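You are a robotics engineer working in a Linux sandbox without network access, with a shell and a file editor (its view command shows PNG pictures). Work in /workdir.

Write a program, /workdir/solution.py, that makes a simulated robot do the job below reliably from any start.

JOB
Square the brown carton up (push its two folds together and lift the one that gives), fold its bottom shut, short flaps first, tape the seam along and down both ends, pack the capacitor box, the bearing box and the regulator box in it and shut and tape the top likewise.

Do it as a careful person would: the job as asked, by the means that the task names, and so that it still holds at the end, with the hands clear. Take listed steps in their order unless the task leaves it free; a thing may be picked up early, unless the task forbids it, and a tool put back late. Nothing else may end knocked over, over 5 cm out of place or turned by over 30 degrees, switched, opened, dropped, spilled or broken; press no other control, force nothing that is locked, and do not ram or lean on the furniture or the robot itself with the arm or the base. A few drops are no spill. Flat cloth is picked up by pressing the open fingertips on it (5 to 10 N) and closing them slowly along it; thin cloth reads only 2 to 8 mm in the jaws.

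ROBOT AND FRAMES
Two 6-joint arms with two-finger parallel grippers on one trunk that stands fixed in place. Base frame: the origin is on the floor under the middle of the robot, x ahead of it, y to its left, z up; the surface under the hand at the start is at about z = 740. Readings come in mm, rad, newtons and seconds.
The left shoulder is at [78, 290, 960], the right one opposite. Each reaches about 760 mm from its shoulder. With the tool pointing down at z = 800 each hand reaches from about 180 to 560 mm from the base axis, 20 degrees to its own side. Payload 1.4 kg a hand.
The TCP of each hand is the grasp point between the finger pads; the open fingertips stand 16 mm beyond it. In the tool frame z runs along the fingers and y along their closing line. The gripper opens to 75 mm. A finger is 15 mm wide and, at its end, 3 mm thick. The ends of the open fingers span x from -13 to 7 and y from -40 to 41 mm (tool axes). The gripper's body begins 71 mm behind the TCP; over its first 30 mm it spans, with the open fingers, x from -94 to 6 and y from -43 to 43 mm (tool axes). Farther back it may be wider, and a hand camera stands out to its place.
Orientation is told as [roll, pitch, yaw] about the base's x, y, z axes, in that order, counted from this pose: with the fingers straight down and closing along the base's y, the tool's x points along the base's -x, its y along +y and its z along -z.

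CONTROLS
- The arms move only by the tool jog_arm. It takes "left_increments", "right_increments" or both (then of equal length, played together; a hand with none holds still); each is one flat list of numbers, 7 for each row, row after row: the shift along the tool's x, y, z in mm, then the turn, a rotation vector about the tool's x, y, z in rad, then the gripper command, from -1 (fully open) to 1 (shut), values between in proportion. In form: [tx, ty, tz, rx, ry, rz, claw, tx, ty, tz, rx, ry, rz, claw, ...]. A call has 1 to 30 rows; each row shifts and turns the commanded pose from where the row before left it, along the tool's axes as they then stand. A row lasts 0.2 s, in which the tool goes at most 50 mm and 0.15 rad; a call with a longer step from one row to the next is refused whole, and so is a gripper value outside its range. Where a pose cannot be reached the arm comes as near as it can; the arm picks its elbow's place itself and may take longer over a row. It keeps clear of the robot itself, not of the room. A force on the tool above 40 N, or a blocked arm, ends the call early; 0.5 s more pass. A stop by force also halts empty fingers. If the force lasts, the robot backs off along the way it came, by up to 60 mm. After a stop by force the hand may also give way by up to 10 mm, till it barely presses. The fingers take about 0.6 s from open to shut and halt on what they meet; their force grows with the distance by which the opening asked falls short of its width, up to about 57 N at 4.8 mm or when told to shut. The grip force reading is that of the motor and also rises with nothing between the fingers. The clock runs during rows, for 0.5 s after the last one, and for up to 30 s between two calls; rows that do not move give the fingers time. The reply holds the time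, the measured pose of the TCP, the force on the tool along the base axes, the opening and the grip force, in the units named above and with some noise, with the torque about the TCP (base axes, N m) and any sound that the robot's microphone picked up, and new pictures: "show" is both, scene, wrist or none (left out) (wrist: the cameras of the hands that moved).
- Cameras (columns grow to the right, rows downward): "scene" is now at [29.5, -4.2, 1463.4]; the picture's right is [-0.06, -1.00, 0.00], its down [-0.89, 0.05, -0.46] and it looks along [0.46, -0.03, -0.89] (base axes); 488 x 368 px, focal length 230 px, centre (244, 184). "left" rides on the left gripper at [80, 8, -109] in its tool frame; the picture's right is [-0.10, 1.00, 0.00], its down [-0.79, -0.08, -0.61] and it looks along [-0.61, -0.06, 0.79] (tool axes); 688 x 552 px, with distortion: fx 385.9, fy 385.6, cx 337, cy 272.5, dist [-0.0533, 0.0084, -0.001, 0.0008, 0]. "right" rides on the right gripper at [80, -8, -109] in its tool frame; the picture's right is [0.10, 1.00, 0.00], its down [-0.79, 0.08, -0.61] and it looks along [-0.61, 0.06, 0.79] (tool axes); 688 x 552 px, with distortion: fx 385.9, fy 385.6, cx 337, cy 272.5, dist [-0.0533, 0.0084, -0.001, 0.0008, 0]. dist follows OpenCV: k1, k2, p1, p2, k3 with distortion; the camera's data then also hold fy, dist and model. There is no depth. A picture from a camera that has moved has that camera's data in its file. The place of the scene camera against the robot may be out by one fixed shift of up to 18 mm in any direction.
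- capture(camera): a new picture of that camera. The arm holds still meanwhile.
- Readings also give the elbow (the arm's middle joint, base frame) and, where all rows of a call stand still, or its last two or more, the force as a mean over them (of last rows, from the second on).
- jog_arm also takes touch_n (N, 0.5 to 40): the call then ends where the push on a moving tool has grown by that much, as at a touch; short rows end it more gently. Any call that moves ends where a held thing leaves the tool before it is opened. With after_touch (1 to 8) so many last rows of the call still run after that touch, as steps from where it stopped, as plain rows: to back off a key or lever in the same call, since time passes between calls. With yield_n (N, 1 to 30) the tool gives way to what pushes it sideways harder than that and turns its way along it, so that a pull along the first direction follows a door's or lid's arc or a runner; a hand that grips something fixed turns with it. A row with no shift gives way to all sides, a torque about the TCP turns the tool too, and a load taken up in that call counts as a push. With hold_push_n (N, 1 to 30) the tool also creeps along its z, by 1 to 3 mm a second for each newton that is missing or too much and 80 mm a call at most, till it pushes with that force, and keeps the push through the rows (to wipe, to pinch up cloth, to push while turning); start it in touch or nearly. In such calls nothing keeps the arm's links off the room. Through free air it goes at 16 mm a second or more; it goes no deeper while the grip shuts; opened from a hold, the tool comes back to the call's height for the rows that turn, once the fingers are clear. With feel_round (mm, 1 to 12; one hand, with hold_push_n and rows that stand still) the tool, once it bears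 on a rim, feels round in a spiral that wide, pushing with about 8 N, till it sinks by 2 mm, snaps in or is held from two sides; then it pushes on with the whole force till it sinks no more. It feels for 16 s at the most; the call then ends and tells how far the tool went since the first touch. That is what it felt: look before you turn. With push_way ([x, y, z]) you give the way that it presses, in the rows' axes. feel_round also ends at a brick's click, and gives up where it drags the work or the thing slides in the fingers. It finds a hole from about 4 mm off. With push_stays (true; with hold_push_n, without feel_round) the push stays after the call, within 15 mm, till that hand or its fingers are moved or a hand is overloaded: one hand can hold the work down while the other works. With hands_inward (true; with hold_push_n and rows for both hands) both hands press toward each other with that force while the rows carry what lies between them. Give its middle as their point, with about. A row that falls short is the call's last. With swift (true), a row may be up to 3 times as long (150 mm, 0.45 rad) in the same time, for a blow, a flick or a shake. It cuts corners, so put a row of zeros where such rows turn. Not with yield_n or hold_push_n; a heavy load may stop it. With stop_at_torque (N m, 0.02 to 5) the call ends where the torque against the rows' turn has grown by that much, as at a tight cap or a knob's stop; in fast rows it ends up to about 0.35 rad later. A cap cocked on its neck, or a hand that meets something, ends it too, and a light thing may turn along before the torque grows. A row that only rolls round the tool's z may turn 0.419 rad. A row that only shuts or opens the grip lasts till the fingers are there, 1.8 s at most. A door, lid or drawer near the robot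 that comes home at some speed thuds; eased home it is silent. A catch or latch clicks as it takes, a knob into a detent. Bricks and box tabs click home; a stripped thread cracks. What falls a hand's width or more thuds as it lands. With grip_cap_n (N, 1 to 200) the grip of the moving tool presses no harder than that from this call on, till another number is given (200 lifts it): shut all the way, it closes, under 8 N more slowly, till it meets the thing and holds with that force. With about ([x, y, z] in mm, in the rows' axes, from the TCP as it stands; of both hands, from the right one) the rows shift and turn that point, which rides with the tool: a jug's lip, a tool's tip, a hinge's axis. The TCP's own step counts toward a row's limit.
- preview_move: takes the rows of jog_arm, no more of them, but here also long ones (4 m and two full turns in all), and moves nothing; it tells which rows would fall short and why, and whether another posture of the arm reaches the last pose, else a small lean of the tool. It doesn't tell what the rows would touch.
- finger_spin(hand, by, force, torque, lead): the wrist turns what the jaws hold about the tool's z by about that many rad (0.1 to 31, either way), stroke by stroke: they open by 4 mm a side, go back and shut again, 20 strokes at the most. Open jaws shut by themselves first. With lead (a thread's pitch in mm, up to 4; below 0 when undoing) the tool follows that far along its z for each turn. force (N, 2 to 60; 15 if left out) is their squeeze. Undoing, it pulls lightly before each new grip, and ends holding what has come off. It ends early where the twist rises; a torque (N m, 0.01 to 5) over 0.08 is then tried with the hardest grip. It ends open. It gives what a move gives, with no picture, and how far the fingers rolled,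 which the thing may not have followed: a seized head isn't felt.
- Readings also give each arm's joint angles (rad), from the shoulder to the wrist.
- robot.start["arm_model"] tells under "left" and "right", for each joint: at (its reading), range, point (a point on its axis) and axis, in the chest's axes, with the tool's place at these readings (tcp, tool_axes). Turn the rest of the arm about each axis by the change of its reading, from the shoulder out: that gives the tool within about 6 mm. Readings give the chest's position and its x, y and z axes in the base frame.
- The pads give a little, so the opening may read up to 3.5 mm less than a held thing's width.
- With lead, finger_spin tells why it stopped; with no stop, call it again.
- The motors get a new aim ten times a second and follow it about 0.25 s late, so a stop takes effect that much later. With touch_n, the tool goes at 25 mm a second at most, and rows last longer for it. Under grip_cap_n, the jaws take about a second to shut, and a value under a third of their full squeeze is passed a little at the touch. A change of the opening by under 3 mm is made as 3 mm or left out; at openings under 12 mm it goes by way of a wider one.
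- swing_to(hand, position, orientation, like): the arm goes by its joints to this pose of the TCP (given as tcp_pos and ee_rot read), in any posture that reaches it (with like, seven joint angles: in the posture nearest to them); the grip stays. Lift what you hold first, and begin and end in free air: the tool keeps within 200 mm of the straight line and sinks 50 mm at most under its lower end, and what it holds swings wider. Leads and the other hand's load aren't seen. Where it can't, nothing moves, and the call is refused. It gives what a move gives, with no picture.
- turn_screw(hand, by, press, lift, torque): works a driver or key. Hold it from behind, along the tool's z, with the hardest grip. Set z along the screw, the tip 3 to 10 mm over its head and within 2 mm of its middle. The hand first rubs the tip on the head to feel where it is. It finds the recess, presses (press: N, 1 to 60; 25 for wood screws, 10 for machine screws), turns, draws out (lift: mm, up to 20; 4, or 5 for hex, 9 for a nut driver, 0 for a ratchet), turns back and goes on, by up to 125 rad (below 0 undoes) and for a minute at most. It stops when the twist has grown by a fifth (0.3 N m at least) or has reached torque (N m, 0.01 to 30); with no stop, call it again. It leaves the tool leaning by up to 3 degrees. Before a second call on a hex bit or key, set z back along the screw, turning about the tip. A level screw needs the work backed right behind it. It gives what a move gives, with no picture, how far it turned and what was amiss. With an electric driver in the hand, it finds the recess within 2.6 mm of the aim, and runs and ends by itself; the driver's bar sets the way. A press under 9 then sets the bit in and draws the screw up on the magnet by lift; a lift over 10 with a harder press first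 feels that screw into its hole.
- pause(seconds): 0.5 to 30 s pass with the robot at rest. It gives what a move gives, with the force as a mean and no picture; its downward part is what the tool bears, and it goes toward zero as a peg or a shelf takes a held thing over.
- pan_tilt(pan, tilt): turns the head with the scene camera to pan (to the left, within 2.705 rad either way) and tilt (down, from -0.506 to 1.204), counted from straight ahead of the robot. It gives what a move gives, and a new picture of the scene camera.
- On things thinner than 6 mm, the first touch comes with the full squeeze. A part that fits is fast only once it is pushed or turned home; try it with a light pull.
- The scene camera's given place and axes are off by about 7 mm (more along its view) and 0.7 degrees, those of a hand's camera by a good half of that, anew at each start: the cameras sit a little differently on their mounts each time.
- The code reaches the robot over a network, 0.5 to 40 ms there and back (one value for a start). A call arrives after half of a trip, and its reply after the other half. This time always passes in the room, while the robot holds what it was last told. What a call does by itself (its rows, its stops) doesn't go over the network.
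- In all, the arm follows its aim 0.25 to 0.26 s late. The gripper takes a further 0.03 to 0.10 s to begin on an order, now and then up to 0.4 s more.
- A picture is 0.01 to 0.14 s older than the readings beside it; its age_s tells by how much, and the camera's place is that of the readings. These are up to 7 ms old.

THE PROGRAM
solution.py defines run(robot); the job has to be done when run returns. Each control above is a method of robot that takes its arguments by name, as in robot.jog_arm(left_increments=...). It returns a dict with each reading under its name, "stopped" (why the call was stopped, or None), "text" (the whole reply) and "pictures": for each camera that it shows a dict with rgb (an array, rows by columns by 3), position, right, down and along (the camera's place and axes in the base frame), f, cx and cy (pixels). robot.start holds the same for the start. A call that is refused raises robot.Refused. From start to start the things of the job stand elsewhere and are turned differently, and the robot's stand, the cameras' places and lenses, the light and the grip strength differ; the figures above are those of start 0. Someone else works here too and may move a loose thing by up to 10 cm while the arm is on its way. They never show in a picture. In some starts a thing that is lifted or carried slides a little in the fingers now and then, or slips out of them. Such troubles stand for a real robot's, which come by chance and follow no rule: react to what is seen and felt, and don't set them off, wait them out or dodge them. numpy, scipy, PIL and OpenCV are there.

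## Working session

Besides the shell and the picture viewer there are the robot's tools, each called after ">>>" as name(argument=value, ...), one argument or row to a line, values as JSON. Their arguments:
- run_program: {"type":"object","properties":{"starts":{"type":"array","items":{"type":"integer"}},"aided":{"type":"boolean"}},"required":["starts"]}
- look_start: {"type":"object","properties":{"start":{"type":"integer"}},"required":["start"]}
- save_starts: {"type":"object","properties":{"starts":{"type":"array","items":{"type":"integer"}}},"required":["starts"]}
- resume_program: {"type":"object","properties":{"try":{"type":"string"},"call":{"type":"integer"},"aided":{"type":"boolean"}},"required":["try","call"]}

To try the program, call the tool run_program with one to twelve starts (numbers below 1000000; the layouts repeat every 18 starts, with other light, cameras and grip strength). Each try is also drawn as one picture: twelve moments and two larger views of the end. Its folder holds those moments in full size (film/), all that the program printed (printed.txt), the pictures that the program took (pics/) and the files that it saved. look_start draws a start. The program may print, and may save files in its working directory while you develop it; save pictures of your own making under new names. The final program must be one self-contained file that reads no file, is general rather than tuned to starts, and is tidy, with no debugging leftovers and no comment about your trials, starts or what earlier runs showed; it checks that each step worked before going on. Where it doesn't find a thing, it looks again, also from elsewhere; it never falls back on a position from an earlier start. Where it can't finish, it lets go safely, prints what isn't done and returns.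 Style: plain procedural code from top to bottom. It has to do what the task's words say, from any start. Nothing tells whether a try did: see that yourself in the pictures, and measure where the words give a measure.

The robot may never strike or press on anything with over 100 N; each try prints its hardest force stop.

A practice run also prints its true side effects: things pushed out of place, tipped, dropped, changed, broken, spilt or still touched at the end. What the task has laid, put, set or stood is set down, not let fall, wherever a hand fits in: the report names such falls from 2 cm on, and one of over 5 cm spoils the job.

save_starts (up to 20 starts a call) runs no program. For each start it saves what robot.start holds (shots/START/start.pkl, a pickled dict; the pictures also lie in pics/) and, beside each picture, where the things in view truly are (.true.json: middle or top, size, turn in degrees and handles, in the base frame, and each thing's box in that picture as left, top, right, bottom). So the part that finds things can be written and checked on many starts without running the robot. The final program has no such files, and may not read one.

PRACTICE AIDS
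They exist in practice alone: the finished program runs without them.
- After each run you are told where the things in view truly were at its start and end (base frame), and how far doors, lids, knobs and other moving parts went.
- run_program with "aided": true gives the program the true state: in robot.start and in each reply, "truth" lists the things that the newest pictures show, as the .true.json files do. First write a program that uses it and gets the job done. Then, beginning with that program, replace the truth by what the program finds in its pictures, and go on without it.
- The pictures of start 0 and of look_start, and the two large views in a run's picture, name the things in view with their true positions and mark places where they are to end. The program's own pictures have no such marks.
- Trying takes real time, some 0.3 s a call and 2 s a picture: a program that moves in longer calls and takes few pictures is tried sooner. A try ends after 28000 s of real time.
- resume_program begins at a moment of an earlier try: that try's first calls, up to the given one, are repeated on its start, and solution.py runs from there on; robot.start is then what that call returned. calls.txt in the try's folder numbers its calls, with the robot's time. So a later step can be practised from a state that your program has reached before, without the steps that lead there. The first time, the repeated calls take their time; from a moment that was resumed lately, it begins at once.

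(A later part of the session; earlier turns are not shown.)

>>> run_program(
  starts=[220,221,222,223,224,225,238,239,240,241,242,243],
)

```text
start 220: the program ran to its end; ended at 1001 s after 658 calls; force stops 0; side effects: none; picture: runs/156_start220/film.png
truly, at the start (base frame, mm): brown carton middle [440.0, -175.0, 742.0], turned -90.0 degrees; capacitor box middle [302.0, -25.0, 758.0], turned -4.0 degrees; brown carton inside top [395.0, -175.0, 818.0], turned -90.0 degrees; bearing box middle [430.0, 42.0, 754.0], turned 141.0 degrees; regulator box middle [361.0, 126.0, 762.0], turned -96.0 degrees; brown carton front bottom flap middle [351.0, -175.0, 742.0], turned to 0.0 degrees (shut 90.0, open 0.0); brown carton left bottom flap middle [355.0, -140.0, 748.0], turned to 0.0 degrees (shut 90.0, open 0.0); brown carton back bottom flap middle [351.0, -325.0, 751.0], turned to 0.0 degrees (shut 90.0, open 0.0); brown carton left wall middle [440.0, -140.0, 748.0], turned to 2.0 degrees (shut 90.0, open 0.0); brown carton back wall middle [440.0, -325.0, 751.0], turned to 178.0 degrees (shut 90.0, open 0.0); brown carton left top flap middle [525.0, -140.0, 748.0], turned to 0.0 degrees (shut 90.0, open 0.0); brown carton front top flap middle [529.0, -175.0, 742.0], turned to 0.0 degrees (shut 90.0, open 0.0); brown carton back top flap middle [529.0, -325.0, 751.0], turned to 0.0 degrees (shut 90.0, open 0.0)
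truly, at the end (base frame, mm): brown carton middle [513.0, -63.0, 792.0], turned -89.0 degrees; red tape gun middle [456.0, -616.0, 769.0], turned 13.0 degrees; brown carton left wall middle [434.0, 43.0, 792.0], turned to 87.4 degrees (shut 90.0, open 0.0); brown carton left top flap middle [436.0, 6.0, 836.0], turned to 95.2 degrees (shut 90.0, open 0.0)
truly, parts that move: brown carton front bottom flap turns from 90 (shut) to 0 (open) degrees: 0 at the start, -5.4 to 90.4 on the way, 90.2 at the end; brown carton left bottom flap turns from 90 (shut) to 0 (open) degrees: 0 at the start, 0 to 172 on the way, 89.8 at the end; brown carton back bottom flap turns from 90 (shut) to 0 (open) degrees: 0 at the start, -5.7 to 90.3 on the way, 90.1 at the end; brown carton left wall turns from 90 (shut) to 0 (open) degrees: 2 at the start, 2 to 135 on the way, 87.4 at the end; brown carton back wall turns from 90 (shut) to 0 (open) degrees: 178 at the start, 45 to 178 on the way, 92.6 at the end; brown carton left top flap turns from 90 (shut) to 0 (open) degrees: 0 at the start, -1.5 to 172 on the way, 95.2 at the end; brown carton front top flap turns from 90 (shut) to 0 (open) degrees: 0 at the start, -5.8 to 90.5 on the way, 90.4 at the end; brown carton back top flap turns from 90 (shut) to 0 (open) degrees: 0 at the start, -5 to 90.4 on the way, 90.4 at the end
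The carton is packed, shut and taped.

start 221: the program ran to its end; ended at 1179 s after 800 calls; force stops 0; side effects: none; picture: runs/156_start221/film.png
truly, at the start (base frame, mm): brown carton middle [459.0, -12.0, 742.0], turned -102.0 degrees; capacitor box middle [323.0, 314.0, 758.0], turned -18.0 degrees; brown carton inside top [415.0, -3.0, 818.0], turned -102.0 degrees; bearing box middle [310.0, 151.0, 754.0], turned 96.0 degrees; regulator box middle [514.0, 247.0, 762.0], turned 131.0 degrees; brown carton back bottom flap middle [342.0, -141.0, 751.0], turned to 0.0 degrees (shut 90.0, open 0.0); brown carton left bottom flap middle [383.0, 39.0, 748.0], turned to 0.0 degrees (shut 90.0, open 0.0); brown carton front bottom flap middle [372.0, 5.0, 742.0], turned to 0.0 degrees (shut 90.0, open 0.0); brown carton back wall middle [429.0, -159.0, 751.0], turned to 178.0 degrees (shut 90.0, open 0.0); brown carton left wall middle [466.0, 22.0, 748.0], turned to 2.0 degrees (shut 90.0, open 0.0); brown carton left top flap middle [549.0, 5.0, 748.0], turned to 0.0 degrees (shut 90.0, open 0.0); brown carton back top flap middle [516.0, -177.0, 751.0], turned to 0.0 degrees (shut 90.0, open 0.0); brown carton front top flap middle [546.0, -30.0, 742.0], turned to 0.0 degrees (shut 90.0, open 0.0)
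truly, at the end (base frame, mm): brown carton middle [515.0, -61.0, 792.0], turned -85.0 degrees; red tape gun middle [527.0, -472.0, 769.0], turned 9.0 degrees; brown carton left wall middle [429.0, 41.0, 792.0], turned to 87.5 degrees (shut 90.0, open 0.0); brown carton left top flap middle [434.0, 3.0, 836.0], turned to 94.9 degrees (shut 90.0, open 0.0); brown carton right wall middle [448.0, -182.0, 792.0], turned to 87.5 degrees (shut 90.0, open 0.0)
truly, parts that move: brown carton back bottom flap turns from 90 (shut) to 0 (open) degrees: 0 at the start, -6 to 90.5 on the way, 90 at the end; brown carton left bottom flap turns from 90 (shut) to 0 (open) degrees: 0 at the start, 0 to 172 on the way, 89.8 at the end; brown carton front bottom flap turns from 90 (shut) to 0 (open) degrees: 0 at the start, -5.9 to 90.4 on the way, 90 at the end; brown carton back wall turns from 90 (shut) to 0 (open) degrees: 178 at the start, 45.7 to 178 on the way, 92.5 at the end; brown carton left wall turns from 90 (shut) to 0 (open) degrees: 2 at the start, 2 to 134.3 on the way, 87.5 at the end; brown carton left top flap turns from 90 (shut) to 0 (open) degrees: 0 at the start, -0.4 to 172 on the way, 94.9 at the end; brown carton back top flap turns from 90 (shut) to 0 (open) degrees: 0 at the start, -3.4 to 90.5 on the way, 90.3 at the end; brown carton front top flap turns from 90 (shut) to 0 (open) degrees: 0 at the start, -6.7 to 90.4 on the way, 90.4 at the end
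The carton is packed, shut and taped.

start 222: the program ran to its end; ended at 823 s after 703 calls; force stops 0; side effects: pk gun on the floor; picture: runs/156_start222/film.png
truly, at the start (base frame, mm): brown carton middle [375.0, -150.0, 742.0], turned -81.0 degrees; capacitor box middle [348.0, 160.0, 758.0], turned -73.0 degrees; brown carton inside top [331.0, -157.0, 818.0], turned -81.0 degrees; bearing box middle [414.0, 45.0, 754.0], turned 22.0 degrees; regulator box middle [502.0, 148.0, 762.0], turned 177.0 degrees; brown carton left wall middle [369.0, -115.0, 748.0], turned to 2.0 degrees (shut 90.0, open 0.0); brown carton front bottom flap middle [287.0, -164.0, 742.0], turned to 0.0 degrees (shut 90.0, open 0.0); brown carton left bottom flap middle [285.0, -129.0, 748.0], turned to 0.0 degrees (shut 90.0, open 0.0); brown carton back wall middle [399.0, -298.0, 751.0], turned to 178.0 degrees (shut 90.0, open 0.0); brown carton back bottom flap middle [311.0, -312.0, 751.0], turned to 0.0 degrees (shut 90.0, open 0.0); brown carton left top flap middle [453.0, -101.0, 748.0], turned to 0.0 degrees (shut 90.0, open 0.0); brown carton front top flap middle [463.0, -135.0, 742.0], turned to 0.0 degrees (shut 90.0, open 0.0); brown carton back top flap middle [487.0, -283.0, 751.0], turned to 0.0 degrees (shut 90.0, open 0.0); carton leaflet middle [707.0, -111.0, 873.0], turned -91.0 degrees
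truly, at the end (base frame, mm): brown carton middle [339.0, -225.0, 866.0], turned -62.0 degrees; capacitor box middle [315.0, 282.0, 758.0], turned -6.0 degrees; brown carton inside top [407.0, -189.0, 911.0], turned -62.0 degrees; bearing box middle [413.0, 334.0, 754.0], turned -6.0 degrees; regulator box middle [312.0, 393.0, 762.0], turned 175.0 degrees; brown carton front bottom flap middle [373.0, -207.0, 917.0], turned to 90.4 degrees (shut 90.0, open 0.0); brown carton front top flap middle [339.0, -225.0, 778.0], turned to 0.4 degrees (shut 90.0, open 0.0); brown carton back bottom flap middle [444.0, -176.0, 917.0], turned to 90.5 degrees (shut 90.0, open 0.0); brown carton left bottom flap middle [372.0, -127.0, 910.0], turned to 94.9 degrees (shut 90.0, open 0.0)
truly, parts that move: brown carton left wall turns from 90 (shut) to 0 (open) degrees: 2 at the start, 2 to 135 on the way, 87.4 at the end; brown carton front bottom flap turns from 90 (shut) to 0 (open) degrees: 0 at the start, -10.3 to 90.5 on the way, 90.4 at the end; brown carton left bottom flap turns from 90 (shut) to 0 (open) degrees: 0 at the start, 0 to 172 on the way, 94.9 at the end; brown carton back wall turns from 90 (shut) to 0 (open) degrees: 178 at the start, 45 to 178 on the way, 92.6 at the end; brown carton back bottom flap turns from 90 (shut) to 0 (open) degrees: 0 at the start, -5 to 90.5 on the way, 90.5 at the end; brown carton left top flap turns from 90 (shut) to 0 (open) degrees: 0 at the start, 0 to 3.6 on the way, 1 at the end; brown carton front top flap turns from 90 (shut) to 0 (open) degrees: 0 at the start, -3.4 to 9.6 on the way, 0.4 at the end; brown carton back top flap turns from 90 (shut) to 0 (open) degrees: 0 at the start, -0.9 to 4 on the way, 0.5 at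 the end
Stopped because the tape gun is not to be seen. Not done: lay the tape gun down after the bottom; slide the carton back after the bottom; lay the carton on its side; stand the carton upright; pack the capacitor box; pack the bearing box; pack the regulator box; fold the short flaps of the top; take the tape gun for the top; fold the far long flap of the top; fold the near long flap of the top; tape the top; lay the tape gun down after the top; slide the carton back after the top; put the tape gun back.
Not everything could be put away: the tape gun is not to be seen.

start 223: the program ran to its end; ended at 947 s after 636 calls; force stops 0; side effects: none; picture: runs/156_start223/film.png
truly, at the start (base frame, mm): capacitor box middle [398.0, 137.0, 758.0], turned -139.0 degrees; brown carton inside top [296.0, -208.0, 818.0], turned -99.0 degrees; bearing box middle [274.0, 27.0, 754.0], turned -77.0 degrees; regulator box middle [506.0, 126.0, 762.0], turned 81.0 degrees; brown carton back wall middle [316.0, -363.0, 751.0], turned to 178.0 degrees (shut 90.0, open 0.0); brown carton left wall middle [346.0, -180.0, 748.0], turned to 2.0 degrees (shut 90.0, open 0.0); brown carton back top flap middle [404.0, -377.0, 751.0], turned to 0.0 degrees (shut 90.0, open 0.0); brown carton front top flap middle [428.0, -229.0, 742.0], turned to 0.0 degrees (shut 90.0, open 0.0); brown carton left top flap middle [430.0, -194.0, 748.0], turned to 0.0 degrees (shut 90.0, open 0.0); brown carton back bottom flap middle [228.0, -348.0, 751.0], turned to 0.0 degrees (shut 90.0, open 0.0); brown carton front bottom flap middle [253.0, -200.0, 742.0], turned to 0.0 degrees (shut 90.0, open 0.0); brown carton left bottom flap middle [262.0, -166.0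, 748.0], turned to 0.0 degrees (shut 90.0, open 0.0); red tape gun middle [354.0, -616.0, 769.0], turned 10.0 degrees; carton leaflet middle [719.0, -250.0, 873.0], turned -90.0 degrees
truly, at the end (base frame, mm): brown carton middle [512.0, -63.0, 792.0], turned -88.0 degrees; red tape gun middle [355.0, -618.0, 769.0], turned 8.0 degrees; brown carton left wall middle [430.0, 42.0, 792.0], turned to 87.4 degrees (shut 90.0, open 0.0); brown carton left top flap middle [434.0, 4.0, 834.0], turned to 97.2 degrees (shut 90.0, open 0.0)
truly, parts that move: brown carton back wall turns from 90 (shut) to 0 (open) degrees: 178 at the start, 45.5 to 178 on the way, 92.6 at the end; brown carton left wall turns from 90 (shut) to 0 (open) degrees: 2 at the start, 2 to 134.5 on the way, 87.4 at the end; brown carton back top flap turns from 90 (shut) to 0 (open) degrees: 0 at the start, -2.7 to 90.5 on the way, 90.4 at the end; brown carton front top flap turns from 90 (shut) to 0 (open) degrees: 0 at the start, -5.4 to 90.5 on the way, 90.5 at the end; brown carton left top flap turns from 90 (shut) to 0 (open) degrees: 0 at the start, -2.5 to 172 on the way, 97.2 at the end; brown carton back bottom flap turns from 90 (shut) to 0 (open) degrees: 0 at the start, -5.9 to 90.5 on the way, 90.1 at the end; brown carton front bottom flap turns from 90 (shut) to 0 (open) degrees: 0 at the start, -3.8 to 90.5 on the way, 90.3 at the end; brown carton left bottom flap turns from 90 (shut) to 0 (open) degrees: 0 at the start, 0 to 172 on the way, 93.9 at the end
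The carton is packed, shut and taped.

start 224: the program ran to its end; ended at 931 s after 608 calls; force stops 0; side effects: none; picture: runs/156_start224/film.png
truly, at the start (base frame, mm): capacitor box middle [351.0, -29.0, 758.0], turned 142.0 degrees; brown carton inside top [496.0, -183.0, 818.0], turned -103.0 degrees; bearing box middle [372.0, 69.0, 754.0], turned 58.0 degrees; regulator box middle [543.0, 102.0, 762.0], turned -100.0 degrees; brown carton back bottom flap middle [418.0, -319.0, 751.0], turned to 0.0 degrees (shut 90.0, open 0.0); brown carton right bottom flap middle [414.0, -354.0, 744.0], turned to -0.0 degrees (shut 90.0, open 0.0); brown carton front bottom flap middle [453.0, -173.0, 742.0], turned to 0.0 degrees (shut 90.0, open 0.0); brown carton left bottom flap middle [464.0, -140.0, 748.0], turned to 0.0 degrees (shut 90.0, open 0.0); brown carton back wall middle [505.0, -339.0, 751.0], turned to 178.0 degrees (shut 90.0, open 0.0); brown carton left wall middle [547.0, -159.0, 748.0], turned to 2.0 degrees (shut 90.0, open 0.0); brown carton back top flap middle [591.0, -360.0, 751.0], turned to 0.0 degrees (shut 90.0, open 0.0); brown carton front top flap middle [626.0, -214.0, 742.0], turned to 0.0 degrees (shut 90.0, open 0.0); brown carton left top flap middle [630.0, -179.0, 748.0], turned to 0.0 degrees (shut 90.0, open 0.0)
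truly, at the end (base frame, mm): brown carton left wall middle [441.0, 34.0, 792.0], turned to 88.4 degrees (shut 90.0, open 0.0)
truly, parts that move: brown carton back bottom flap turns from 90 (shut) to 0 (open) degrees: 0 at the start, -4 to 90.3 on the way, 90.1 at the end; brown carton right bottom flap turns from 90 (shut) to 0 (open) degrees: -0 at the start, -0 to 159.3 on the way, 89.7 at the end; brown carton front bottom flap turns from 90 (shut) to 0 (open) degrees: 0 at the start, -12.6 to 90.3 on the way, 90.1 at the end; brown carton left bottom flap turns from 90 (shut) to 0 (open) degrees: 0 at the start, 0 to 170.1 on the way, 89.8 at the end; brown carton back wall turns from 90 (shut) to 0 (open) degrees: 178 at the start, 45 to 178 on the way, 91.6 at the end; brown carton left wall turns from 90 (shut) to 0 (open) degrees: 2 at the start, 2 to 135 on the way, 88.4 at the end; brown carton back top flap turns from 90 (shut) to 0 (open) degrees: 0 at the start, -9.2 to 90.3 on the way, 90.3 at the end; brown carton front top flap turns from 90 (shut) to 0 (open) degrees: 0 at the start, -3.2 to 90.1 on the way, 90.1 at the end
The carton is packed, shut and taped.

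start 225: the program ran to its end; ended at 918 s after 613 calls; force stops 0; side effects: none; picture: runs/156_start225/film.png
truly, at the start (base frame, mm): brown carton middle [476.0, -199.0, 742.0], turned -76.0 degrees; capacitor box middle [268.0, -6.0, 758.0], turned -163.0 degrees; brown carton inside top [433.0, -210.0, 818.0], turned -76.0 degrees; bearing box middle [277.0, -84.0, 754.0], turned -130.0 degrees; regulator box middle [531.0, 12.0, 762.0], turned -88.0 degrees; brown carton left bottom flap middle [385.0, -186.0, 748.0], turned to 0.0 degrees (shut 90.0, open 0.0); brown carton front bottom flap middle [390.0, -221.0, 742.0], turned to 0.0 degrees (shut 90.0, open 0.0); brown carton back bottom flap middle [428.0, -366.0, 751.0], turned to 0.0 degrees (shut 90.0, open 0.0); brown carton left wall middle [467.0, -165.0, 748.0], turned to 2.0 degrees (shut 90.0, open 0.0); brown carton back wall middle [514.0, -344.0, 751.0], turned to 178.0 degrees (shut 90.0, open 0.0); brown carton left top flap middle [550.0, -144.0, 748.0], turned to 0.0 degrees (shut 90.0, open 0.0); brown carton front top flap middle [562.0, -177.0, 742.0], turned to 0.0 degrees (shut 90.0, open 0.0); brown carton back top flap middle [600.0, -322.0, 751.0], turned to 0.0 degrees (shut 90.0, open 0.0)
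truly, at the end (base frame, mm): brown carton middle [509.0, -66.0, 792.0], turned -89.0 degrees; red tape gun middle [368.0, -674.0, 769.0], turned 17.0 degrees; brown carton left wall middle [431.0, 42.0, 792.0], turned to 88.1 degrees (shut 90.0, open 0.0); brown carton left top flap middle [433.0, 4.0, 836.0], turned to 95.4 degrees (shut 90.0, open 0.0)
truly, parts that move: brown carton left bottom flap turns from 90 (shut) to 0 (open) degrees: 0 at the start, 0 to 172 on the way, 91.2 at the end; brown carton front bottom flap turns from 90 (shut) to 0 (open) degrees: 0 at the start, -7.7 to 90.5 on the way, 90.1 at the end; brown carton back bottom flap turns from 90 (shut) to 0 (open) degrees: 0 at the start, -8.7 to 90.4 on the way, 90.2 at the end; brown carton left wall turns from 90 (shut) to 0 (open) degrees: 2 at the start, 2 to 135 on the way, 88.1 at the end; brown carton back wall turns from 90 (shut) to 0 (open) degrees: 178 at the start, 45 to 178 on the way, 91.9 at the end; brown carton left top flap turns from 90 (shut) to 0 (open) degrees: 0 at the start, -1.8 to 172 on the way, 95.4 at the end; brown carton front top flap turns from 90 (shut) to 0 (open) degrees: 0 at the start, -4.9 to 90.5 on the way, 90.5 at the end; brown carton back top flap turns from 90 (shut) to 0 (open) degrees: 0 at the start, -7.9 to 90.4 on the way, 90.3 at the end
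The carton is packed, shut and taped.

start 238: the program ran to its end; ended at 936 s after 657 calls; force stops 0; side effects: none; picture: runs/156_start238/film.png
truly, at the start (base frame, mm): brown carton middle [440.0, -175.0, 742.0], turned -90.0 degrees; capacitor box middle [302.0, -25.0, 758.0], turned -4.0 degrees; brown carton inside top [395.0, -175.0, 818.0], turned -90.0 degrees; bearing box middle [430.0, 42.0, 754.0], turned 141.0 degrees; regulator box middle [361.0, 126.0, 762.0], turned -96.0 degrees; brown carton back bottom flap middle [351.0, -325.0, 751.0], turned to 0.0 degrees (shut 90.0, open 0.0); brown carton front bottom flap middle [351.0, -175.0, 742.0], turned to 0.0 degrees (shut 90.0, open 0.0); brown carton left bottom flap middle [355.0, -140.0, 748.0], turned to 0.0 degrees (shut 90.0, open 0.0); brown carton back wall middle [440.0, -325.0, 751.0], turned to 178.0 degrees (shut 90.0, open 0.0); brown carton left wall middle [440.0, -140.0, 748.0], turned to 2.0 degrees (shut 90.0, open 0.0); brown carton back top flap middle [529.0, -325.0, 751.0], turned to 0.0 degrees (shut 90.0, open 0.0); brown carton front top flap middle [529.0, -175.0, 742.0], turned to 0.0 degrees (shut 90.0, open 0.0); brown carton left top flap middle [525.0, -140.0, 748.0], turned to 0.0 degrees (shut 90.0, open 0.0)
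truly, at the end (base frame, mm): brown carton middle [512.0, -65.0, 792.0], turned -90.0 degrees; red tape gun middle [457.0, -627.0, 769.0], turned 13.0 degrees; brown carton left wall middle [435.0, 43.0, 792.0], turned to 87.5 degrees (shut 90.0, open 0.0); brown carton left top flap middle [436.0, 5.0, 836.0], turned to 94.8 degrees (shut 90.0, open 0.0)
truly, parts that move: brown carton back bottom flap turns from 90 (shut) to 0 (open) degrees: 0 at the start, -5.8 to 90.5 on the way, 90.2 at the end; brown carton front bottom flap turns from 90 (shut) to 0 (open) degrees: 0 at the start, -5.6 to 90.4 on the way, 90.2 at the end; brown carton left bottom flap turns from 90 (shut) to 0 (open) degrees: 0 at the start, 0 to 172 on the way, 89.9 at the end; brown carton back wall turns from 90 (shut) to 0 (open) degrees: 178 at the start, 45 to 178 on the way, 92.5 at the end; brown carton left wall turns from 90 (shut) to 0 (open) degrees: 2 at the start, 2 to 135 on the way, 87.5 at the end; brown carton back top flap turns from 90 (shut) to 0 (open) degrees: 0 at the start, -4.7 to 90.5 on the way, 90.5 at the end; brown carton front top flap turns from 90 (shut) to 0 (open) degrees: 0 at the start, -5.8 to 90.4 on the way, 90.4 at the end; brown carton left top flap turns from 90 (shut) to 0 (open) degrees: 0 at the start, -2.1 to 172 on the way, 94.8 at the end
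The carton is packed, shut and taped.

start 239: the program ran to its end; ended at 982 s after 648 calls; force stops 0; side effects: none; picture: runs/156_start239/film.png
truly, at the start (base frame, mm): brown carton middle [459.0, -12.0, 742.0], turned -102.0 degrees; capacitor box middle [323.0, 314.0, 758.0], turned -18.0 degrees; brown carton inside top [415.0, -3.0, 818.0], turned -102.0 degrees; bearing box middle [310.0, 151.0, 754.0], turned 96.0 degrees; regulator box middle [514.0, 247.0, 762.0], turned 131.0 degrees; brown carton back bottom flap middle [342.0, -141.0, 751.0], turned to 0.0 degrees (shut 90.0, open 0.0); brown carton front bottom flap middle [372.0, 5.0, 742.0], turned to 0.0 degrees (shut 90.0, open 0.0); brown carton left bottom flap middle [383.0, 39.0, 748.0], turned to 0.0 degrees (shut 90.0, open 0.0); brown carton back wall middle [429.0, -159.0, 751.0], turned to 178.0 degrees (shut 90.0, open 0.0); brown carton left wall middle [466.0, 22.0, 748.0], turned to 2.0 degrees (shut 90.0, open 0.0); brown carton back top flap middle [516.0, -177.0, 751.0], turned to 0.0 degrees (shut 90.0, open 0.0); brown carton front top flap middle [546.0, -30.0, 742.0], turned to 0.0 degrees (shut 90.0, open 0.0); brown carton left top flap middle [549.0, 5.0, 748.0], turned to 0.0 degrees (shut 90.0, open 0.0)
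truly, at the end (base frame, mm): brown carton middle [513.0, -62.0, 792.0], turned -87.0 degrees; red tape gun middle [518.0, -471.0, 769.0], turned 9.0 degrees; brown carton left wall middle [431.0, 43.0, 792.0], turned to 87.4 degrees (shut 90.0, open 0.0); brown carton left top flap middle [435.0, 5.0, 836.0], turned to 94.8 degrees (shut 90.0, open 0.0); brown carton right wall middle [442.0, -180.0, 792.0], turned to 87.4 degrees (shut 90.0, open 0.0)
truly, parts that move: brown carton back bottom flap turns from 90 (shut) to 0 (open) degrees: 0 at the start, -6.4 to 90.6 on the way, 90 at the end; brown carton front bottom flap turns from 90 (shut) to 0 (open) degrees: 0 at the start, -2.7 to 90.5 on the way, 90.1 at the end; brown carton left bottom flap turns from 90 (shut) to 0 (open) degrees: 0 at the start, 0 to 172 on the way, 89.8 at the end; brown carton back wall turns from 90 (shut) to 0 (open) degrees: 178 at the start, 45.5 to 178 on the way, 92.6 at the end; brown carton left wall turns from 90 (shut) to 0 (open) degrees: 2 at the start, 2 to 134.5 on the way, 87.4 at the end; brown carton back top flap turns from 90 (shut) to 0 (open) degrees: 0 at the start, -2.4 to 90.3 on the way, 90.2 at the end; brown carton front top flap turns from 90 (shut) to 0 (open) degrees: 0 at the start, -6.9 to 90.5 on the way, 90.4 at the end; brown carton left top flap turns from 90 (shut) to 0 (open) degrees: 0 at the start, -1.5 to 172 on the way, 94.8 at the end
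The carton is packed, shut and taped.

start 240: the program ran to its end; ended at 981 s after 649 calls; force stops 0; side effects: none; picture: runs/156_start240/film.png
truly, at the start (base frame, mm): brown carton middle [375.0, -150.0, 742.0], turned -81.0 degrees; capacitor box middle [348.0, 160.0, 758.0], turned -73.0 degrees; brown carton inside top [331.0, -157.0, 818.0], turned -81.0 degrees; bearing box middle [414.0, 45.0, 754.0], turned 22.0 degrees; regulator box middle [502.0, 148.0, 762.0], turned 177.0 degrees; brown carton left bottom flap middle [285.0, -129.0, 748.0], turned to 0.0 degrees (shut 90.0, open 0.0); brown carton front bottom flap middle [287.0, -164.0, 742.0], turned to 0.0 degrees (shut 90.0, open 0.0); brown carton left wall middle [369.0, -115.0, 748.0], turned to 2.0 degrees (shut 90.0, open 0.0); brown carton back bottom flap middle [311.0, -312.0, 751.0], turned to 0.0 degrees (shut 90.0, open 0.0); brown carton back wall middle [399.0, -298.0, 751.0], turned to 178.0 degrees (shut 90.0, open 0.0); brown carton left top flap middle [453.0, -101.0, 748.0], turned to 0.0 degrees (shut 90.0, open 0.0); brown carton front top flap middle [463.0, -135.0, 742.0], turned to 0.0 degrees (shut 90.0, open 0.0); brown carton back top flap middle [487.0, -283.0, 751.0], turned to 0.0 degrees (shut 90.0, open 0.0)
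truly, at the end (base frame, mm): brown carton middle [511.0, -67.0, 792.0], turned -88.0 degrees; brown carton left wall middle [431.0, 40.0, 792.0], turned to 87.4 degrees (shut 90.0, open 0.0); red tape gun middle [546.0, -601.0, 769.0], turned 16.0 degrees; brown carton left top flap middle [434.0, 2.0, 836.0], turned to 95.1 degrees (shut 90.0, open 0.0)
truly, parts that move: brown carton left bottom flap turns from 90 (shut) to 0 (open) degrees: 0 at the start, 0 to 172 on the way, 89.7 at the end; brown carton front bottom flap turns from 90 (shut) to 0 (open) degrees: 0 at the start, -8.6 to 90.3 on the way, 90.1 at the end; brown carton left wall turns from 90 (shut) to 0 (open) degrees: 2 at the start, 2 to 135 on the way, 87.4 at the end; brown carton back bottom flap turns from 90 (shut) to 0 (open) degrees: 0 at the start, -5.3 to 90.3 on the way, 90.1 at the end; brown carton back wall turns from 90 (shut) to 0 (open) degrees: 178 at the start, 45 to 178 on the way, 92.6 at the end; brown carton left top flap turns from 90 (shut) to 0 (open) degrees: 0 at the start, 0 to 172 on the way, 95.1 at the end; brown carton front top flap turns from 90 (shut) to 0 (open) degrees: 0 at the start, -5.9 to 90.4 on the way, 90.4 at the end; brown carton back top flap turns from 90 (shut) to 0 (open) degrees: 0 at the start, -5.2 to 90.4 on the way, 90.3 at the end
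The carton is packed, shut and taped.

start 241: the program ran to its end; ended at 933 s after 634 calls; force stops 0; side effects: none; picture: runs/156_start241/film.png
truly, at the start (base frame, mm): capacitor box middle [398.0, 137.0, 758.0], turned -139.0 degrees; brown carton inside top [296.0, -208.0, 818.0], turned -99.0 degrees; bearing box middle [274.0, 27.0, 754.0], turned -77.0 degrees; regulator box middle [506.0, 126.0, 762.0], turned 81.0 degrees; brown carton back wall middle [316.0, -363.0, 751.0], turned to 178.0 degrees (shut 90.0, open 0.0); brown carton left wall middle [346.0, -180.0, 748.0], turned to 2.0 degrees (shut 90.0, open 0.0); brown carton back top flap middle [404.0, -377.0, 751.0], turned to 0.0 degrees (shut 90.0, open 0.0); brown carton front top flap middle [428.0, -229.0, 742.0], turned to 0.0 degrees (shut 90.0, open 0.0); brown carton back bottom flap middle [228.0, -348.0, 751.0], turned to 0.0 degrees (shut 90.0, open 0.0); brown carton left top flap middle [430.0, -194.0, 748.0], turned to 0.0 degrees (shut 90.0, open 0.0); brown carton front bottom flap middle [253.0, -200.0, 742.0], turned to 0.0 degrees (shut 90.0, open 0.0); brown carton left bottom flap middle [262.0, -166.0, 748.0], turned to 0.0 degrees (shut 90.0, open 0.0); red tape gun middle [354.0, -616.0, 769.0], turned 10.0 degrees; carton leaflet middle [719.0, -250.0, 873.0], turned -90.0 degrees
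truly, at the end (base frame, mm): brown carton middle [508.0, -65.0, 792.0], turned -88.0 degrees; red tape gun middle [355.0, -626.0, 769.0], turned 6.0 degrees; brown carton left wall middle [428.0, 42.0, 792.0], turned to 87.4 degrees (shut 90.0, open 0.0); brown carton left top flap middle [431.0, 4.0, 836.0], turned to 95.1 degrees (shut 90.0, open 0.0)
truly, parts that move: brown carton back wall turns from 90 (shut) to 0 (open) degrees: 178 at the start, 46.3 to 178 on the way, 92.6 at the end; brown carton left wall turns from 90 (shut) to 0 (open) degrees: 2 at the start, 2 to 133.7 on the way, 87.4 at the end; brown carton back top flap turns from 90 (shut) to 0 (open) degrees: 0 at the start, -3.3 to 90.3 on the way, 90.2 at the end; brown carton front top flap turns from 90 (shut) to 0 (open) degrees: 0 at the start, -5.6 to 90.5 on the way, 90.4 at the end; brown carton back bottom flap turns from 90 (shut) to 0 (open) degrees: 0 at the start, -5.7 to 90.6 on the way, 90.3 at the end; brown carton left top flap turns from 90 (shut) to 0 (open) degrees: 0 at the start, -2 to 172 on the way, 95.1 at the end; brown carton front bottom flap turns from 90 (shut) to 0 (open) degrees: 0 at the start, -4.2 to 90.5 on the way, 90.3 at the end; brown carton left bottom flap turns from 90 (shut) to 0 (open) degrees: 0 at the start, 0 to 172 on the way, 96.4 at the end
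The carton is packed, shut and taped.

start 242: the program ran to its end; ended at 932 s after 623 calls; force stops 1, the hardest at 40 N; side effects: none; picture: runs/156_start242/film.png
truly, at the start (base frame, mm): brown carton middle [539.0, -193.0, 742.0], turned -103.0 degrees; capacitor box middle [351.0, -29.0, 758.0], turned 142.0 degrees; brown carton inside top [496.0, -183.0, 818.0], turned -103.0 degrees; bearing box middle [372.0, 69.0, 754.0], turned 58.0 degrees; regulator box middle [543.0, 102.0, 762.0], turned -100.0 degrees; brown carton back bottom flap middle [418.0, -319.0, 751.0], turned to 0.0 degrees (shut 90.0, open 0.0); brown carton front bottom flap middle [453.0, -173.0, 742.0], turned to 0.0 degrees (shut 90.0, open 0.0); brown carton right bottom flap middle [414.0, -354.0, 744.0], turned to -0.0 degrees (shut 90.0, open 0.0); brown carton left bottom flap middle [464.0, -140.0, 748.0], turned to 0.0 degrees (shut 90.0, open 0.0); brown carton back wall middle [505.0, -339.0, 751.0], turned to 178.0 degrees (shut 90.0, open 0.0); brown carton left wall middle [547.0, -159.0, 748.0], turned to 2.0 degrees (shut 90.0, open 0.0); brown carton back top flap middle [591.0, -360.0, 751.0], turned to 0.0 degrees (shut 90.0, open 0.0); brown carton front top flap middle [626.0, -214.0, 742.0], turned to 0.0 degrees (shut 90.0, open 0.0); brown carton left top flap middle [630.0, -179.0, 748.0], turned to 0.0 degrees (shut 90.0, open 0.0)
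truly, at the end (base frame, mm): brown carton middle [518.0, -73.0, 792.0], turned -90.0 degrees; brown carton left wall middle [442.0, 37.0, 792.0], turned to 88.1 degrees (shut 90.0, open 0.0)
truly, parts that move: brown carton back bottom flap turns from 90 (shut) to 0 (open) degrees: 0 at the start, -2.4 to 90.3 on the way, 90.1 at the end; brown carton front bottom flap turns from 90 (shut) to 0 (open) degrees: 0 at the start, -14.4 to 90.3 on the way, 90.1 at the end; brown carton right bottom flap turns from 90 (shut) to 0 (open) degrees: -0 at the start, -0.4 to 149.3 on the way, 89.7 at the end; brown carton left bottom flap turns from 90 (shut) to 0 (open) degrees: 0 at the start, 0 to 170 on the way, 89.7 at the end; brown carton back wall turns from 90 (shut) to 0 (open) degrees: 178 at the start, 45 to 178 on the way, 91.9 at the end; brown carton left wall turns from 90 (shut) to 0 (open) degrees: 2 at the start, 2 to 135 on the way, 88.1 at the end; brown carton back top flap turns from 90 (shut) to 0 (open) degrees: 0 at the start, -9.8 to 90.3 on the way, 90.3 at the end; brown carton front top flap turns from 90 (shut) to 0 (open) degrees: 0 at the start, -4 to 90.3 on the way, 90.3 at the end
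The carton is packed, shut and taped.

start 243: the program ran to its end; ended at 949 s after 623 calls; force stops 0; side effects: none; picture: runs/156_start243/film.png
truly, at the start (base frame, mm): brown carton middle [476.0, -199.0, 742.0], turned -76.0 degrees; capacitor box middle [268.0, -6.0, 758.0], turned -163.0 degrees; brown carton inside top [433.0, -210.0, 818.0], turned -76.0 degrees; bearing box middle [277.0, -84.0, 754.0], turned -130.0 degrees; regulator box middle [531.0, 12.0, 762.0], turned -88.0 degrees; brown carton back bottom flap middle [428.0, -366.0, 751.0], turned to 0.0 degrees (shut 90.0, open 0.0); brown carton front bottom flap middle [390.0, -221.0, 742.0], turned to 0.0 degrees (shut 90.0, open 0.0); brown carton left bottom flap middle [385.0, -186.0, 748.0], turned to 0.0 degrees (shut 90.0, open 0.0); brown carton back wall middle [514.0, -344.0, 751.0], turned to 178.0 degrees (shut 90.0, open 0.0); brown carton left wall middle [467.0, -165.0, 748.0], turned to 2.0 degrees (shut 90.0, open 0.0); brown carton back top flap middle [600.0, -322.0, 751.0], turned to 0.0 degrees (shut 90.0, open 0.0); brown carton front top flap middle [562.0, -177.0, 742.0], turned to 0.0 degrees (shut 90.0, open 0.0); brown carton left top flap middle [550.0, -144.0, 748.0], turned to 0.0 degrees (shut 90.0, open 0.0); red tape gun middle [365.0, -667.0, 769.0], turned 16.0 degrees; carton leaflet middle [740.0, -175.0, 873.0], turned -82.0 degrees
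truly, at the end (base frame, mm): brown carton middle [512.0, -66.0, 792.0], turned -90.0 degrees; red tape gun middle [368.0, -666.0, 769.0], turned 16.0 degrees; brown carton left wall middle [434.0, 42.0, 792.0], turned to 87.4 degrees (shut 90.0, open 0.0); brown carton left top flap middle [436.0, 4.0, 836.0], turned to 94.6 degrees (shut 90.0, open 0.0)
truly, parts that move: brown carton back bottom flap turns from 90 (shut) to 0 (open) degrees: 0 at the start, -4 to 90.3 on the way, 90.1 at the end; brown carton front bottom flap turns from 90 (shut) to 0 (open) degrees: 0 at the start, -7.2 to 90.4 on the way, 90 at the end; brown carton left bottom flap turns from 90 (shut) to 0 (open) degrees: 0 at the start, 0 to 172 on the way, 91.5 at the end; brown carton back wall turns from 90 (shut) to 0 (open) degrees: 178 at the start, 45 to 178 on the way, 92.6 at the end; brown carton left wall turns from 90 (shut) to 0 (open) degrees: 2 at the start, 2 to 135 on the way, 87.4 at the end; brown carton back top flap turns from 90 (shut) to 0 (open) degrees: 0 at the start, -7 to 90.4 on the way, 90.3 at the end; brown carton front top flap turns from 90 (shut) to 0 (open) degrees: 0 at the start, -4.9 to 90.4 on the way, 90.4 at the end; brown carton left top flap turns from 90 (shut) to 0 (open) degrees: 0 at the start, -2.4 to 172 on the way, 94.6 at the end
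The carton is packed, shut and taped.
```

```bash
cd /workdir && cmp solution.py dev/final_153.py && echo same && ls && ls -d */156* 2>/dev/null | head -20; cat dev/verify.py | head -60
```

```text
same
__pycache__
dev
kin0.py
l
pics
runs
s
shots
solution.py
src
start0
tab.py
runs/156_start220
runs/156_start221
runs/156_start222
runs/156_start223
runs/156_start224
runs/156_start225
runs/156_start238
runs/156_start239
runs/156_start240
runs/156_start241
runs/156_start242
runs/156_start243
import cv2,glob,sys,re,numpy as np
def hsv(f): return cv2.cvtColor(cv2.imread(f),cv2.COLOR_BGR2HSV).astype(int)
def cnt(h,mid,sp,s): return int(((abs(h[...,0]*2-mid)<sp)&(h[...,1]>s)&(h[...,2]>25)).sum())
tiles=[]
for d in sorted(glob.glob(f'runs/{sys.argv[1]}_start*')):
    fs=sorted(glob.glob(d+'/pics/*.png')); seq=''.join(re.search(r'_(\w)\w*\.png',f.split('/')[-1])[1] for f in fs)
    # longest run of scene pictures = slide back, turn over, stand up
    m=max(re.finditer('s+',seq),key=lambda m:len(m[0]))
    bottom=fs[m.start()+8]
    # last left picture before the next right picture = last box sighted in the carton
    r=seq.index('r',m.end()); packed=fs[seq.rindex('l',0,r)]
    inside=fs[seq.rindex('l',0,r)+1]
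    end=[f for f in fs if 'scene' in f][-1]
    a=cv2.resize(cv2.imread(bottom)[90:230,150:330],(245,190)); b=cv2.resize(cv2.imread(packed),(245,190)); c=cv2.resize(cv2.imread(end)[70:290,140:470],(285,190))
    cv2.putText(a,d[-3:],(3,15),0,.55,(0,0,255),2)
    tiles.append(np.hstack([a,b,c]))
cv2.imwrite('pics/s.png',np.vstack([np.hstack(tiles[i:i+2]) for i in range(0,len(tiles),2)]))
```

```bash
cd /workdir && cat runs/156_start222/printed.txt; ls runs/156_start222; ls runs/156_start222/pics | wc -l; tail -40 runs/156_start222/calls.txt | cut -c1-220; sed -e "s/^for d in sorted(glob.glob(f'runs\/{sys.argv\[1\]}_start\*')):/for d in [x for x in sorted(glob.glob(f'runs\/{sys.argv[1]}_start*')) if not x.endswith('222')]:/" -e "s/^cv2.imwrite/tiles+=[tiles[0]*0]*(len(tiles)%2)\ncv2.imwrite/" dev/verify.py > dev/verify2.py; python3 dev/verify2.py 156; cat dev/tails.py
```

```text
Stopped because the tape gun is not to be seen. Not done: lay the tape gun down after the bottom; slide the carton back after the bottom; lay the carton on its side; stand the carton upright; pack the capacitor box; pack the bearing box; pack the regulator box; fold the short flaps of the top; take the tape gun for the top; fold the far long flap of the top; fold the near long flap of the top; tape the top; lay the tape gun down after the top; slide the carton back after the top; put the tape gun back.
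Not everything could be put away: the tape gun is not to be seen.
calls.txt
film
film.png
pics
printed.txt
solution.py
460
664 786.4 s capture
665 788.5 s jog_arm
666 788.5 s capture
667 790.5 s jog_arm
668 790.5 s capture
669 792.2 s jog_arm
670 792.2 s capture
671 794.1 s jog_arm
672 794.1 s capture
673 797.0 s jog_arm
674 797.1 s capture
675 798.3 s jog_arm
676 799.2 s jog_arm
677 799.9 s jog_arm
678 800.9 s jog_arm
679 801.6 s jog_arm
680 802.5 s jog_arm
681 803.2 s jog_arm
682 804.1 s jog_arm
683 804.9 s jog_arm
684 805.9 s jog_arm
685 807.2 s pan_tilt
686 807.2 s capture
687 808.1 s jog_arm
688 808.2 s capture
689 809.6 s pan_tilt
690 809.6 s capture
691 811.4 s pan_tilt
692 811.4 s capture
693 813.5 s jog_arm
694 813.5 s capture
695 815.6 s jog_arm
696 815.6 s capture
697 817.2 s jog_arm
698 817.2 s capture
699 819.2 s jog_arm
700 819.2 s capture
701 822.1 s jog_arm
702 822.2 s capture
703 823.4 s jog_arm
import cv2,glob,sys,re,os,numpy as np
tiles=[]
for d in sorted(glob.glob(f'runs/{sys.argv[1]}_start*')):
    fs=sorted(glob.glob(d+'/pics/*.png'),key=lambda f:int(os.path.basename(f).split('_')[0])); seq=''.join(re.search(r'_(\w)\w*\.png',f.split('/')[-1])[1] for f in fs)
    m=max(re.finditer('s+',seq),key=lambda m:len(m[0]))
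    r=seq.index('r',m.end()); l=seq.index('l',r); last=seq.rindex('l')
    ims=[cv2.imread(fs[r])[::-1,::-1][150:,120:620],cv2.imread(fs[l])[::-1,::-1][150:,70:570],cv2.imread(fs[last+3])[100:240,200:360],cv2.imread(fs[last+1])[100:240,200:360]]
    ims=[cv2.resize(i,(160,130),interpolation=cv2.INTER_AREA) for i in ims[:3]]
    cv2.putText(ims[0],d[-3:],(3,15),0,.55,(0,0,255),2); tiles.append(np.hstack(ims))
cv2.imwrite('pics/t.png',np.vstack([np.hstack(tiles[i:i+3]) for i in range(0,len(tiles),3)]))
```

View /workdir/pics/s.png

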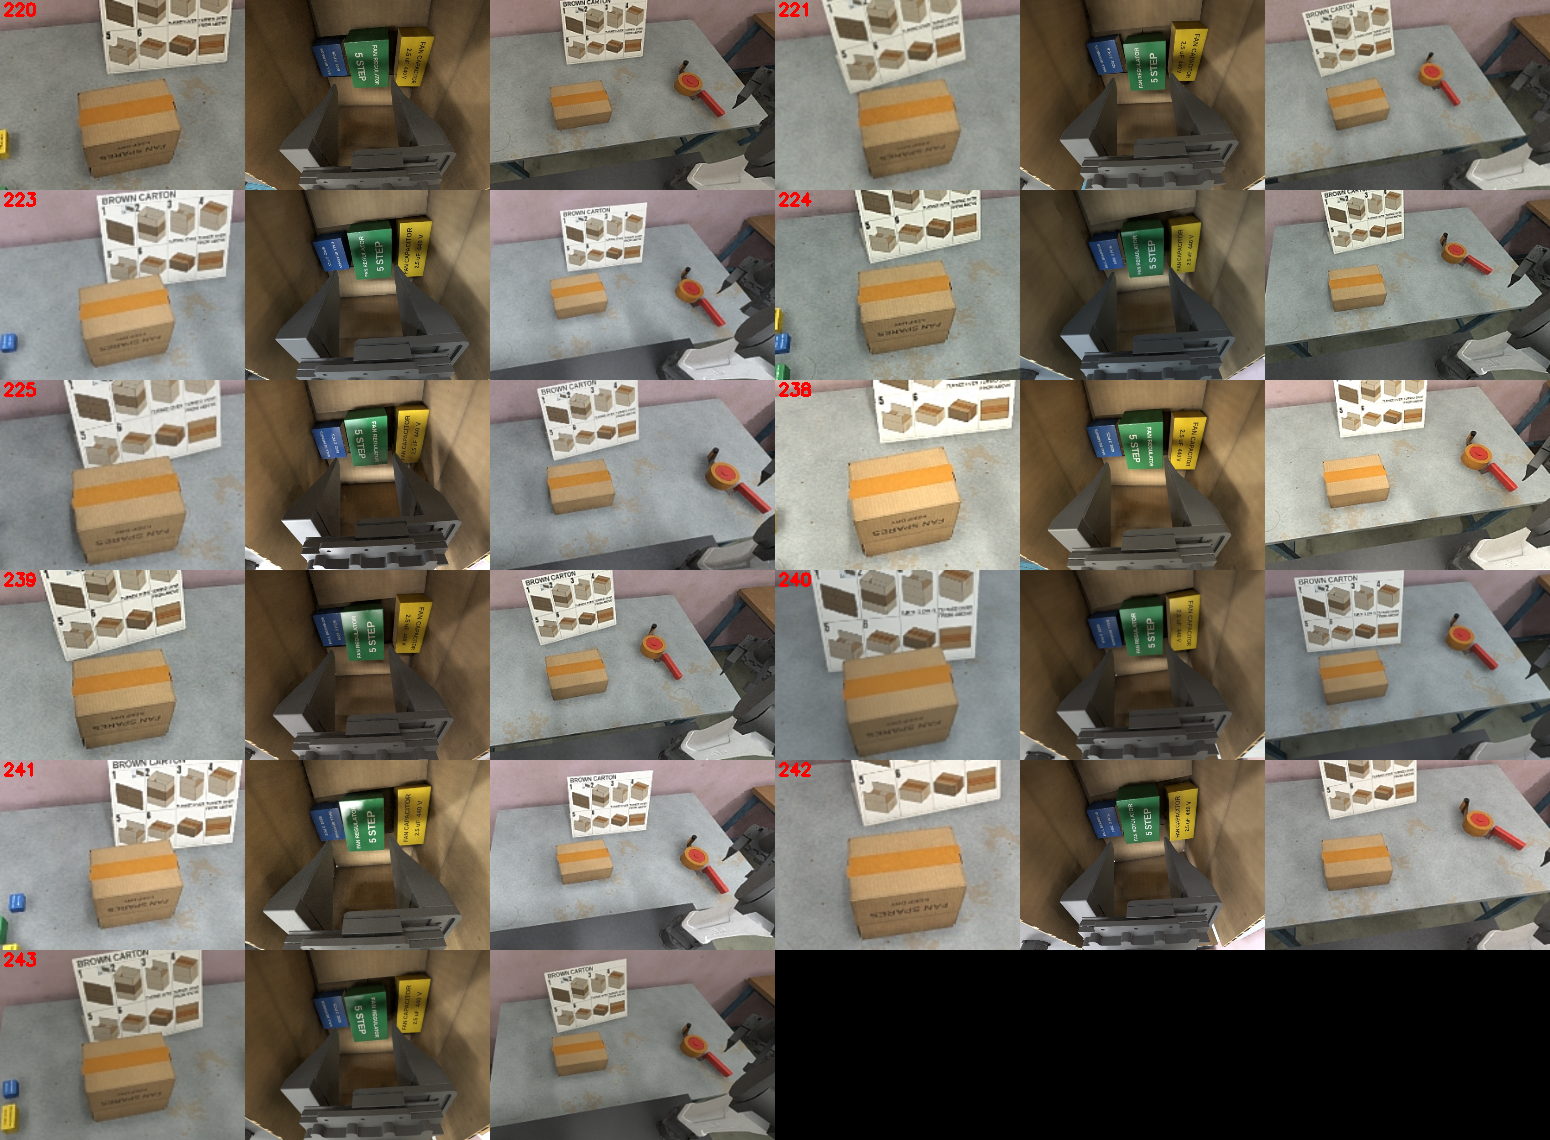

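```bash
cd /workdir && sed -e "s/^for d in sorted(glob.glob(f'runs\/{sys.argv\[1\]}_start\*')):/for d in [x for x in sorted(glob.glob(f'runs\/{sys.argv[1]}_start*')) if not x.endswith('222')]:/" -e "s/^cv2.imwrite/tiles+=[tiles[0]*0]*(-len(tiles)%3)\ncv2.imwrite/" dev/tails.py > dev/tails2.py; python3 dev/tails2.py 156; cat dev/sh2.py; ls runs/156_start222/pics | tail -150 | tr '\n' ' '
```

```text
import sys,glob,os,cv2,numpy as np
# usage: sh2.py RUN.start a-b[,c] cols width [camera]  (the run's own pics/ folder)
a=sys.argv[1].split("."); run=f"/workdir/runs/{int(a[0]):03d}_start{a[1]}"
fs=[]
cam=sys.argv[5] if len(sys.argv)>5 else '*'
for p in sys.argv[2].split(','):
    lo,hi=(list(map(int,p.split('-')))*2)[:2] if '-' not in p else map(int,p.split('-'))
    fs+=[f for f in sorted(glob.glob(f'{run}/pics/*_{cam}.png')) if lo<=int(os.path.basename(f).split('_')[0])<=hi]
cols=int(sys.argv[3]); w=int(sys.argv[4]); h=w*4//5
W=np.zeros((-(-len(fs)//cols)*h,cols*w,3),np.uint8)
crop=[int(v) for v in os.environ.get('CROP','40,280,120,420').split(',')]
for i,f in enumerate(fs):
    im=cv2.imread(f)
    im=im[crop[0]:crop[1],crop[2]:crop[3]] if im.shape[1]==488 else im[::-1,::-1]
    im=cv2.resize(im,(w,h),interpolation=cv2.INTER_CUBIC if im.shape[1]<w else cv2.INTER_AREA)
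    cv2.putText(im,os.path.basename(f)[:-4],(4,14),0,.5,(0,255,255),1)
    W[i//cols*h:i//cols*h+h,i%cols*w:i%cols*w+w]=im
cv2.imwrite('/workdir/pics/s.png',W); print(len(fs))
562_right.json 562_right.png 564_right.json 564_right.png 566_right.json 566_right.png 577_scene.json 577_scene.png 578_scene.json 578_scene.png 580_scene.json 580_scene.png 581_scene.json 581_scene.png 582_scene.json 582_scene.png 583_scene.json 583_scene.png 584_scene.json 584_scene.png 586_right.json 586_right.png 588_right.json 588_right.png 590_right.json 590_right.png 592_right.json 592_right.png 594_right.json 594_right.png 605_scene.json 605_scene.png 606_scene.json 606_scene.png 608_scene.json 608_scene.png 609_scene.json 609_scene.png 610_scene.json 610_scene.png 611_scene.json 611_scene.png 612_scene.json 612_scene.png 614_right.json 614_right.png 616_right.json 616_right.png 618_right.json 618_right.png 620_right.json 620_right.png 622_right.json 622_right.png 633_scene.json 633_scene.png 634_scene.json 634_scene.png 636_scene.json 636_scene.png 637_scene.json 637_scene.png 638_scene.json 638_scene.png 639_scene.json 639_scene.png 640_scene.json 640_scene.png 642_right.json 642_right.png 644_right.json 644_right.png 646_right.json 646_right.png 648_right.json 648_right.png 650_right.json 650_right.png 661_scene.json 661_scene.png 662_scene.json 662_scene.png 664_scene.json 664_scene.png 665_scene.json 665_scene.png 666_scene.json 666_scene.png 667_scene.json 667_scene.png 668_scene.json 668_scene.png 670_right.json 670_right.png 672_right.json 672_right.png 674_right.json 674_right.png 676_right.json 676_right.png 678_right.json 678_right.png 689_scene.json 689_scene.png 690_scene.json 690_scene.png 692_scene.json 692_scene.png 693_scene.json 693_scene.png 694_scene.json 694_scene.png 695_scene.json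 695_scene.png 696_scene.json 696_scene.png 698_right.json 698_right.png 700_right.json 700_right.png 702_right.json 702_right.png 704_right.json 704_right.png 706_right.json 706_right.png 717_scene.json 717_scene.png 718_scene.json 718_scene.png 720_scene.json 720_scene.png 721_scene.json 721_scene.png 722_scene.json 722_scene.png 723_scene.json 723_scene.png 724_scene.json 724_scene.png 726_right.json 726_right.png 728_right.json 728_right.png 730_right.json 730_right.png 732_right.json 732_right.png 734_right.json 734_right.png 
```

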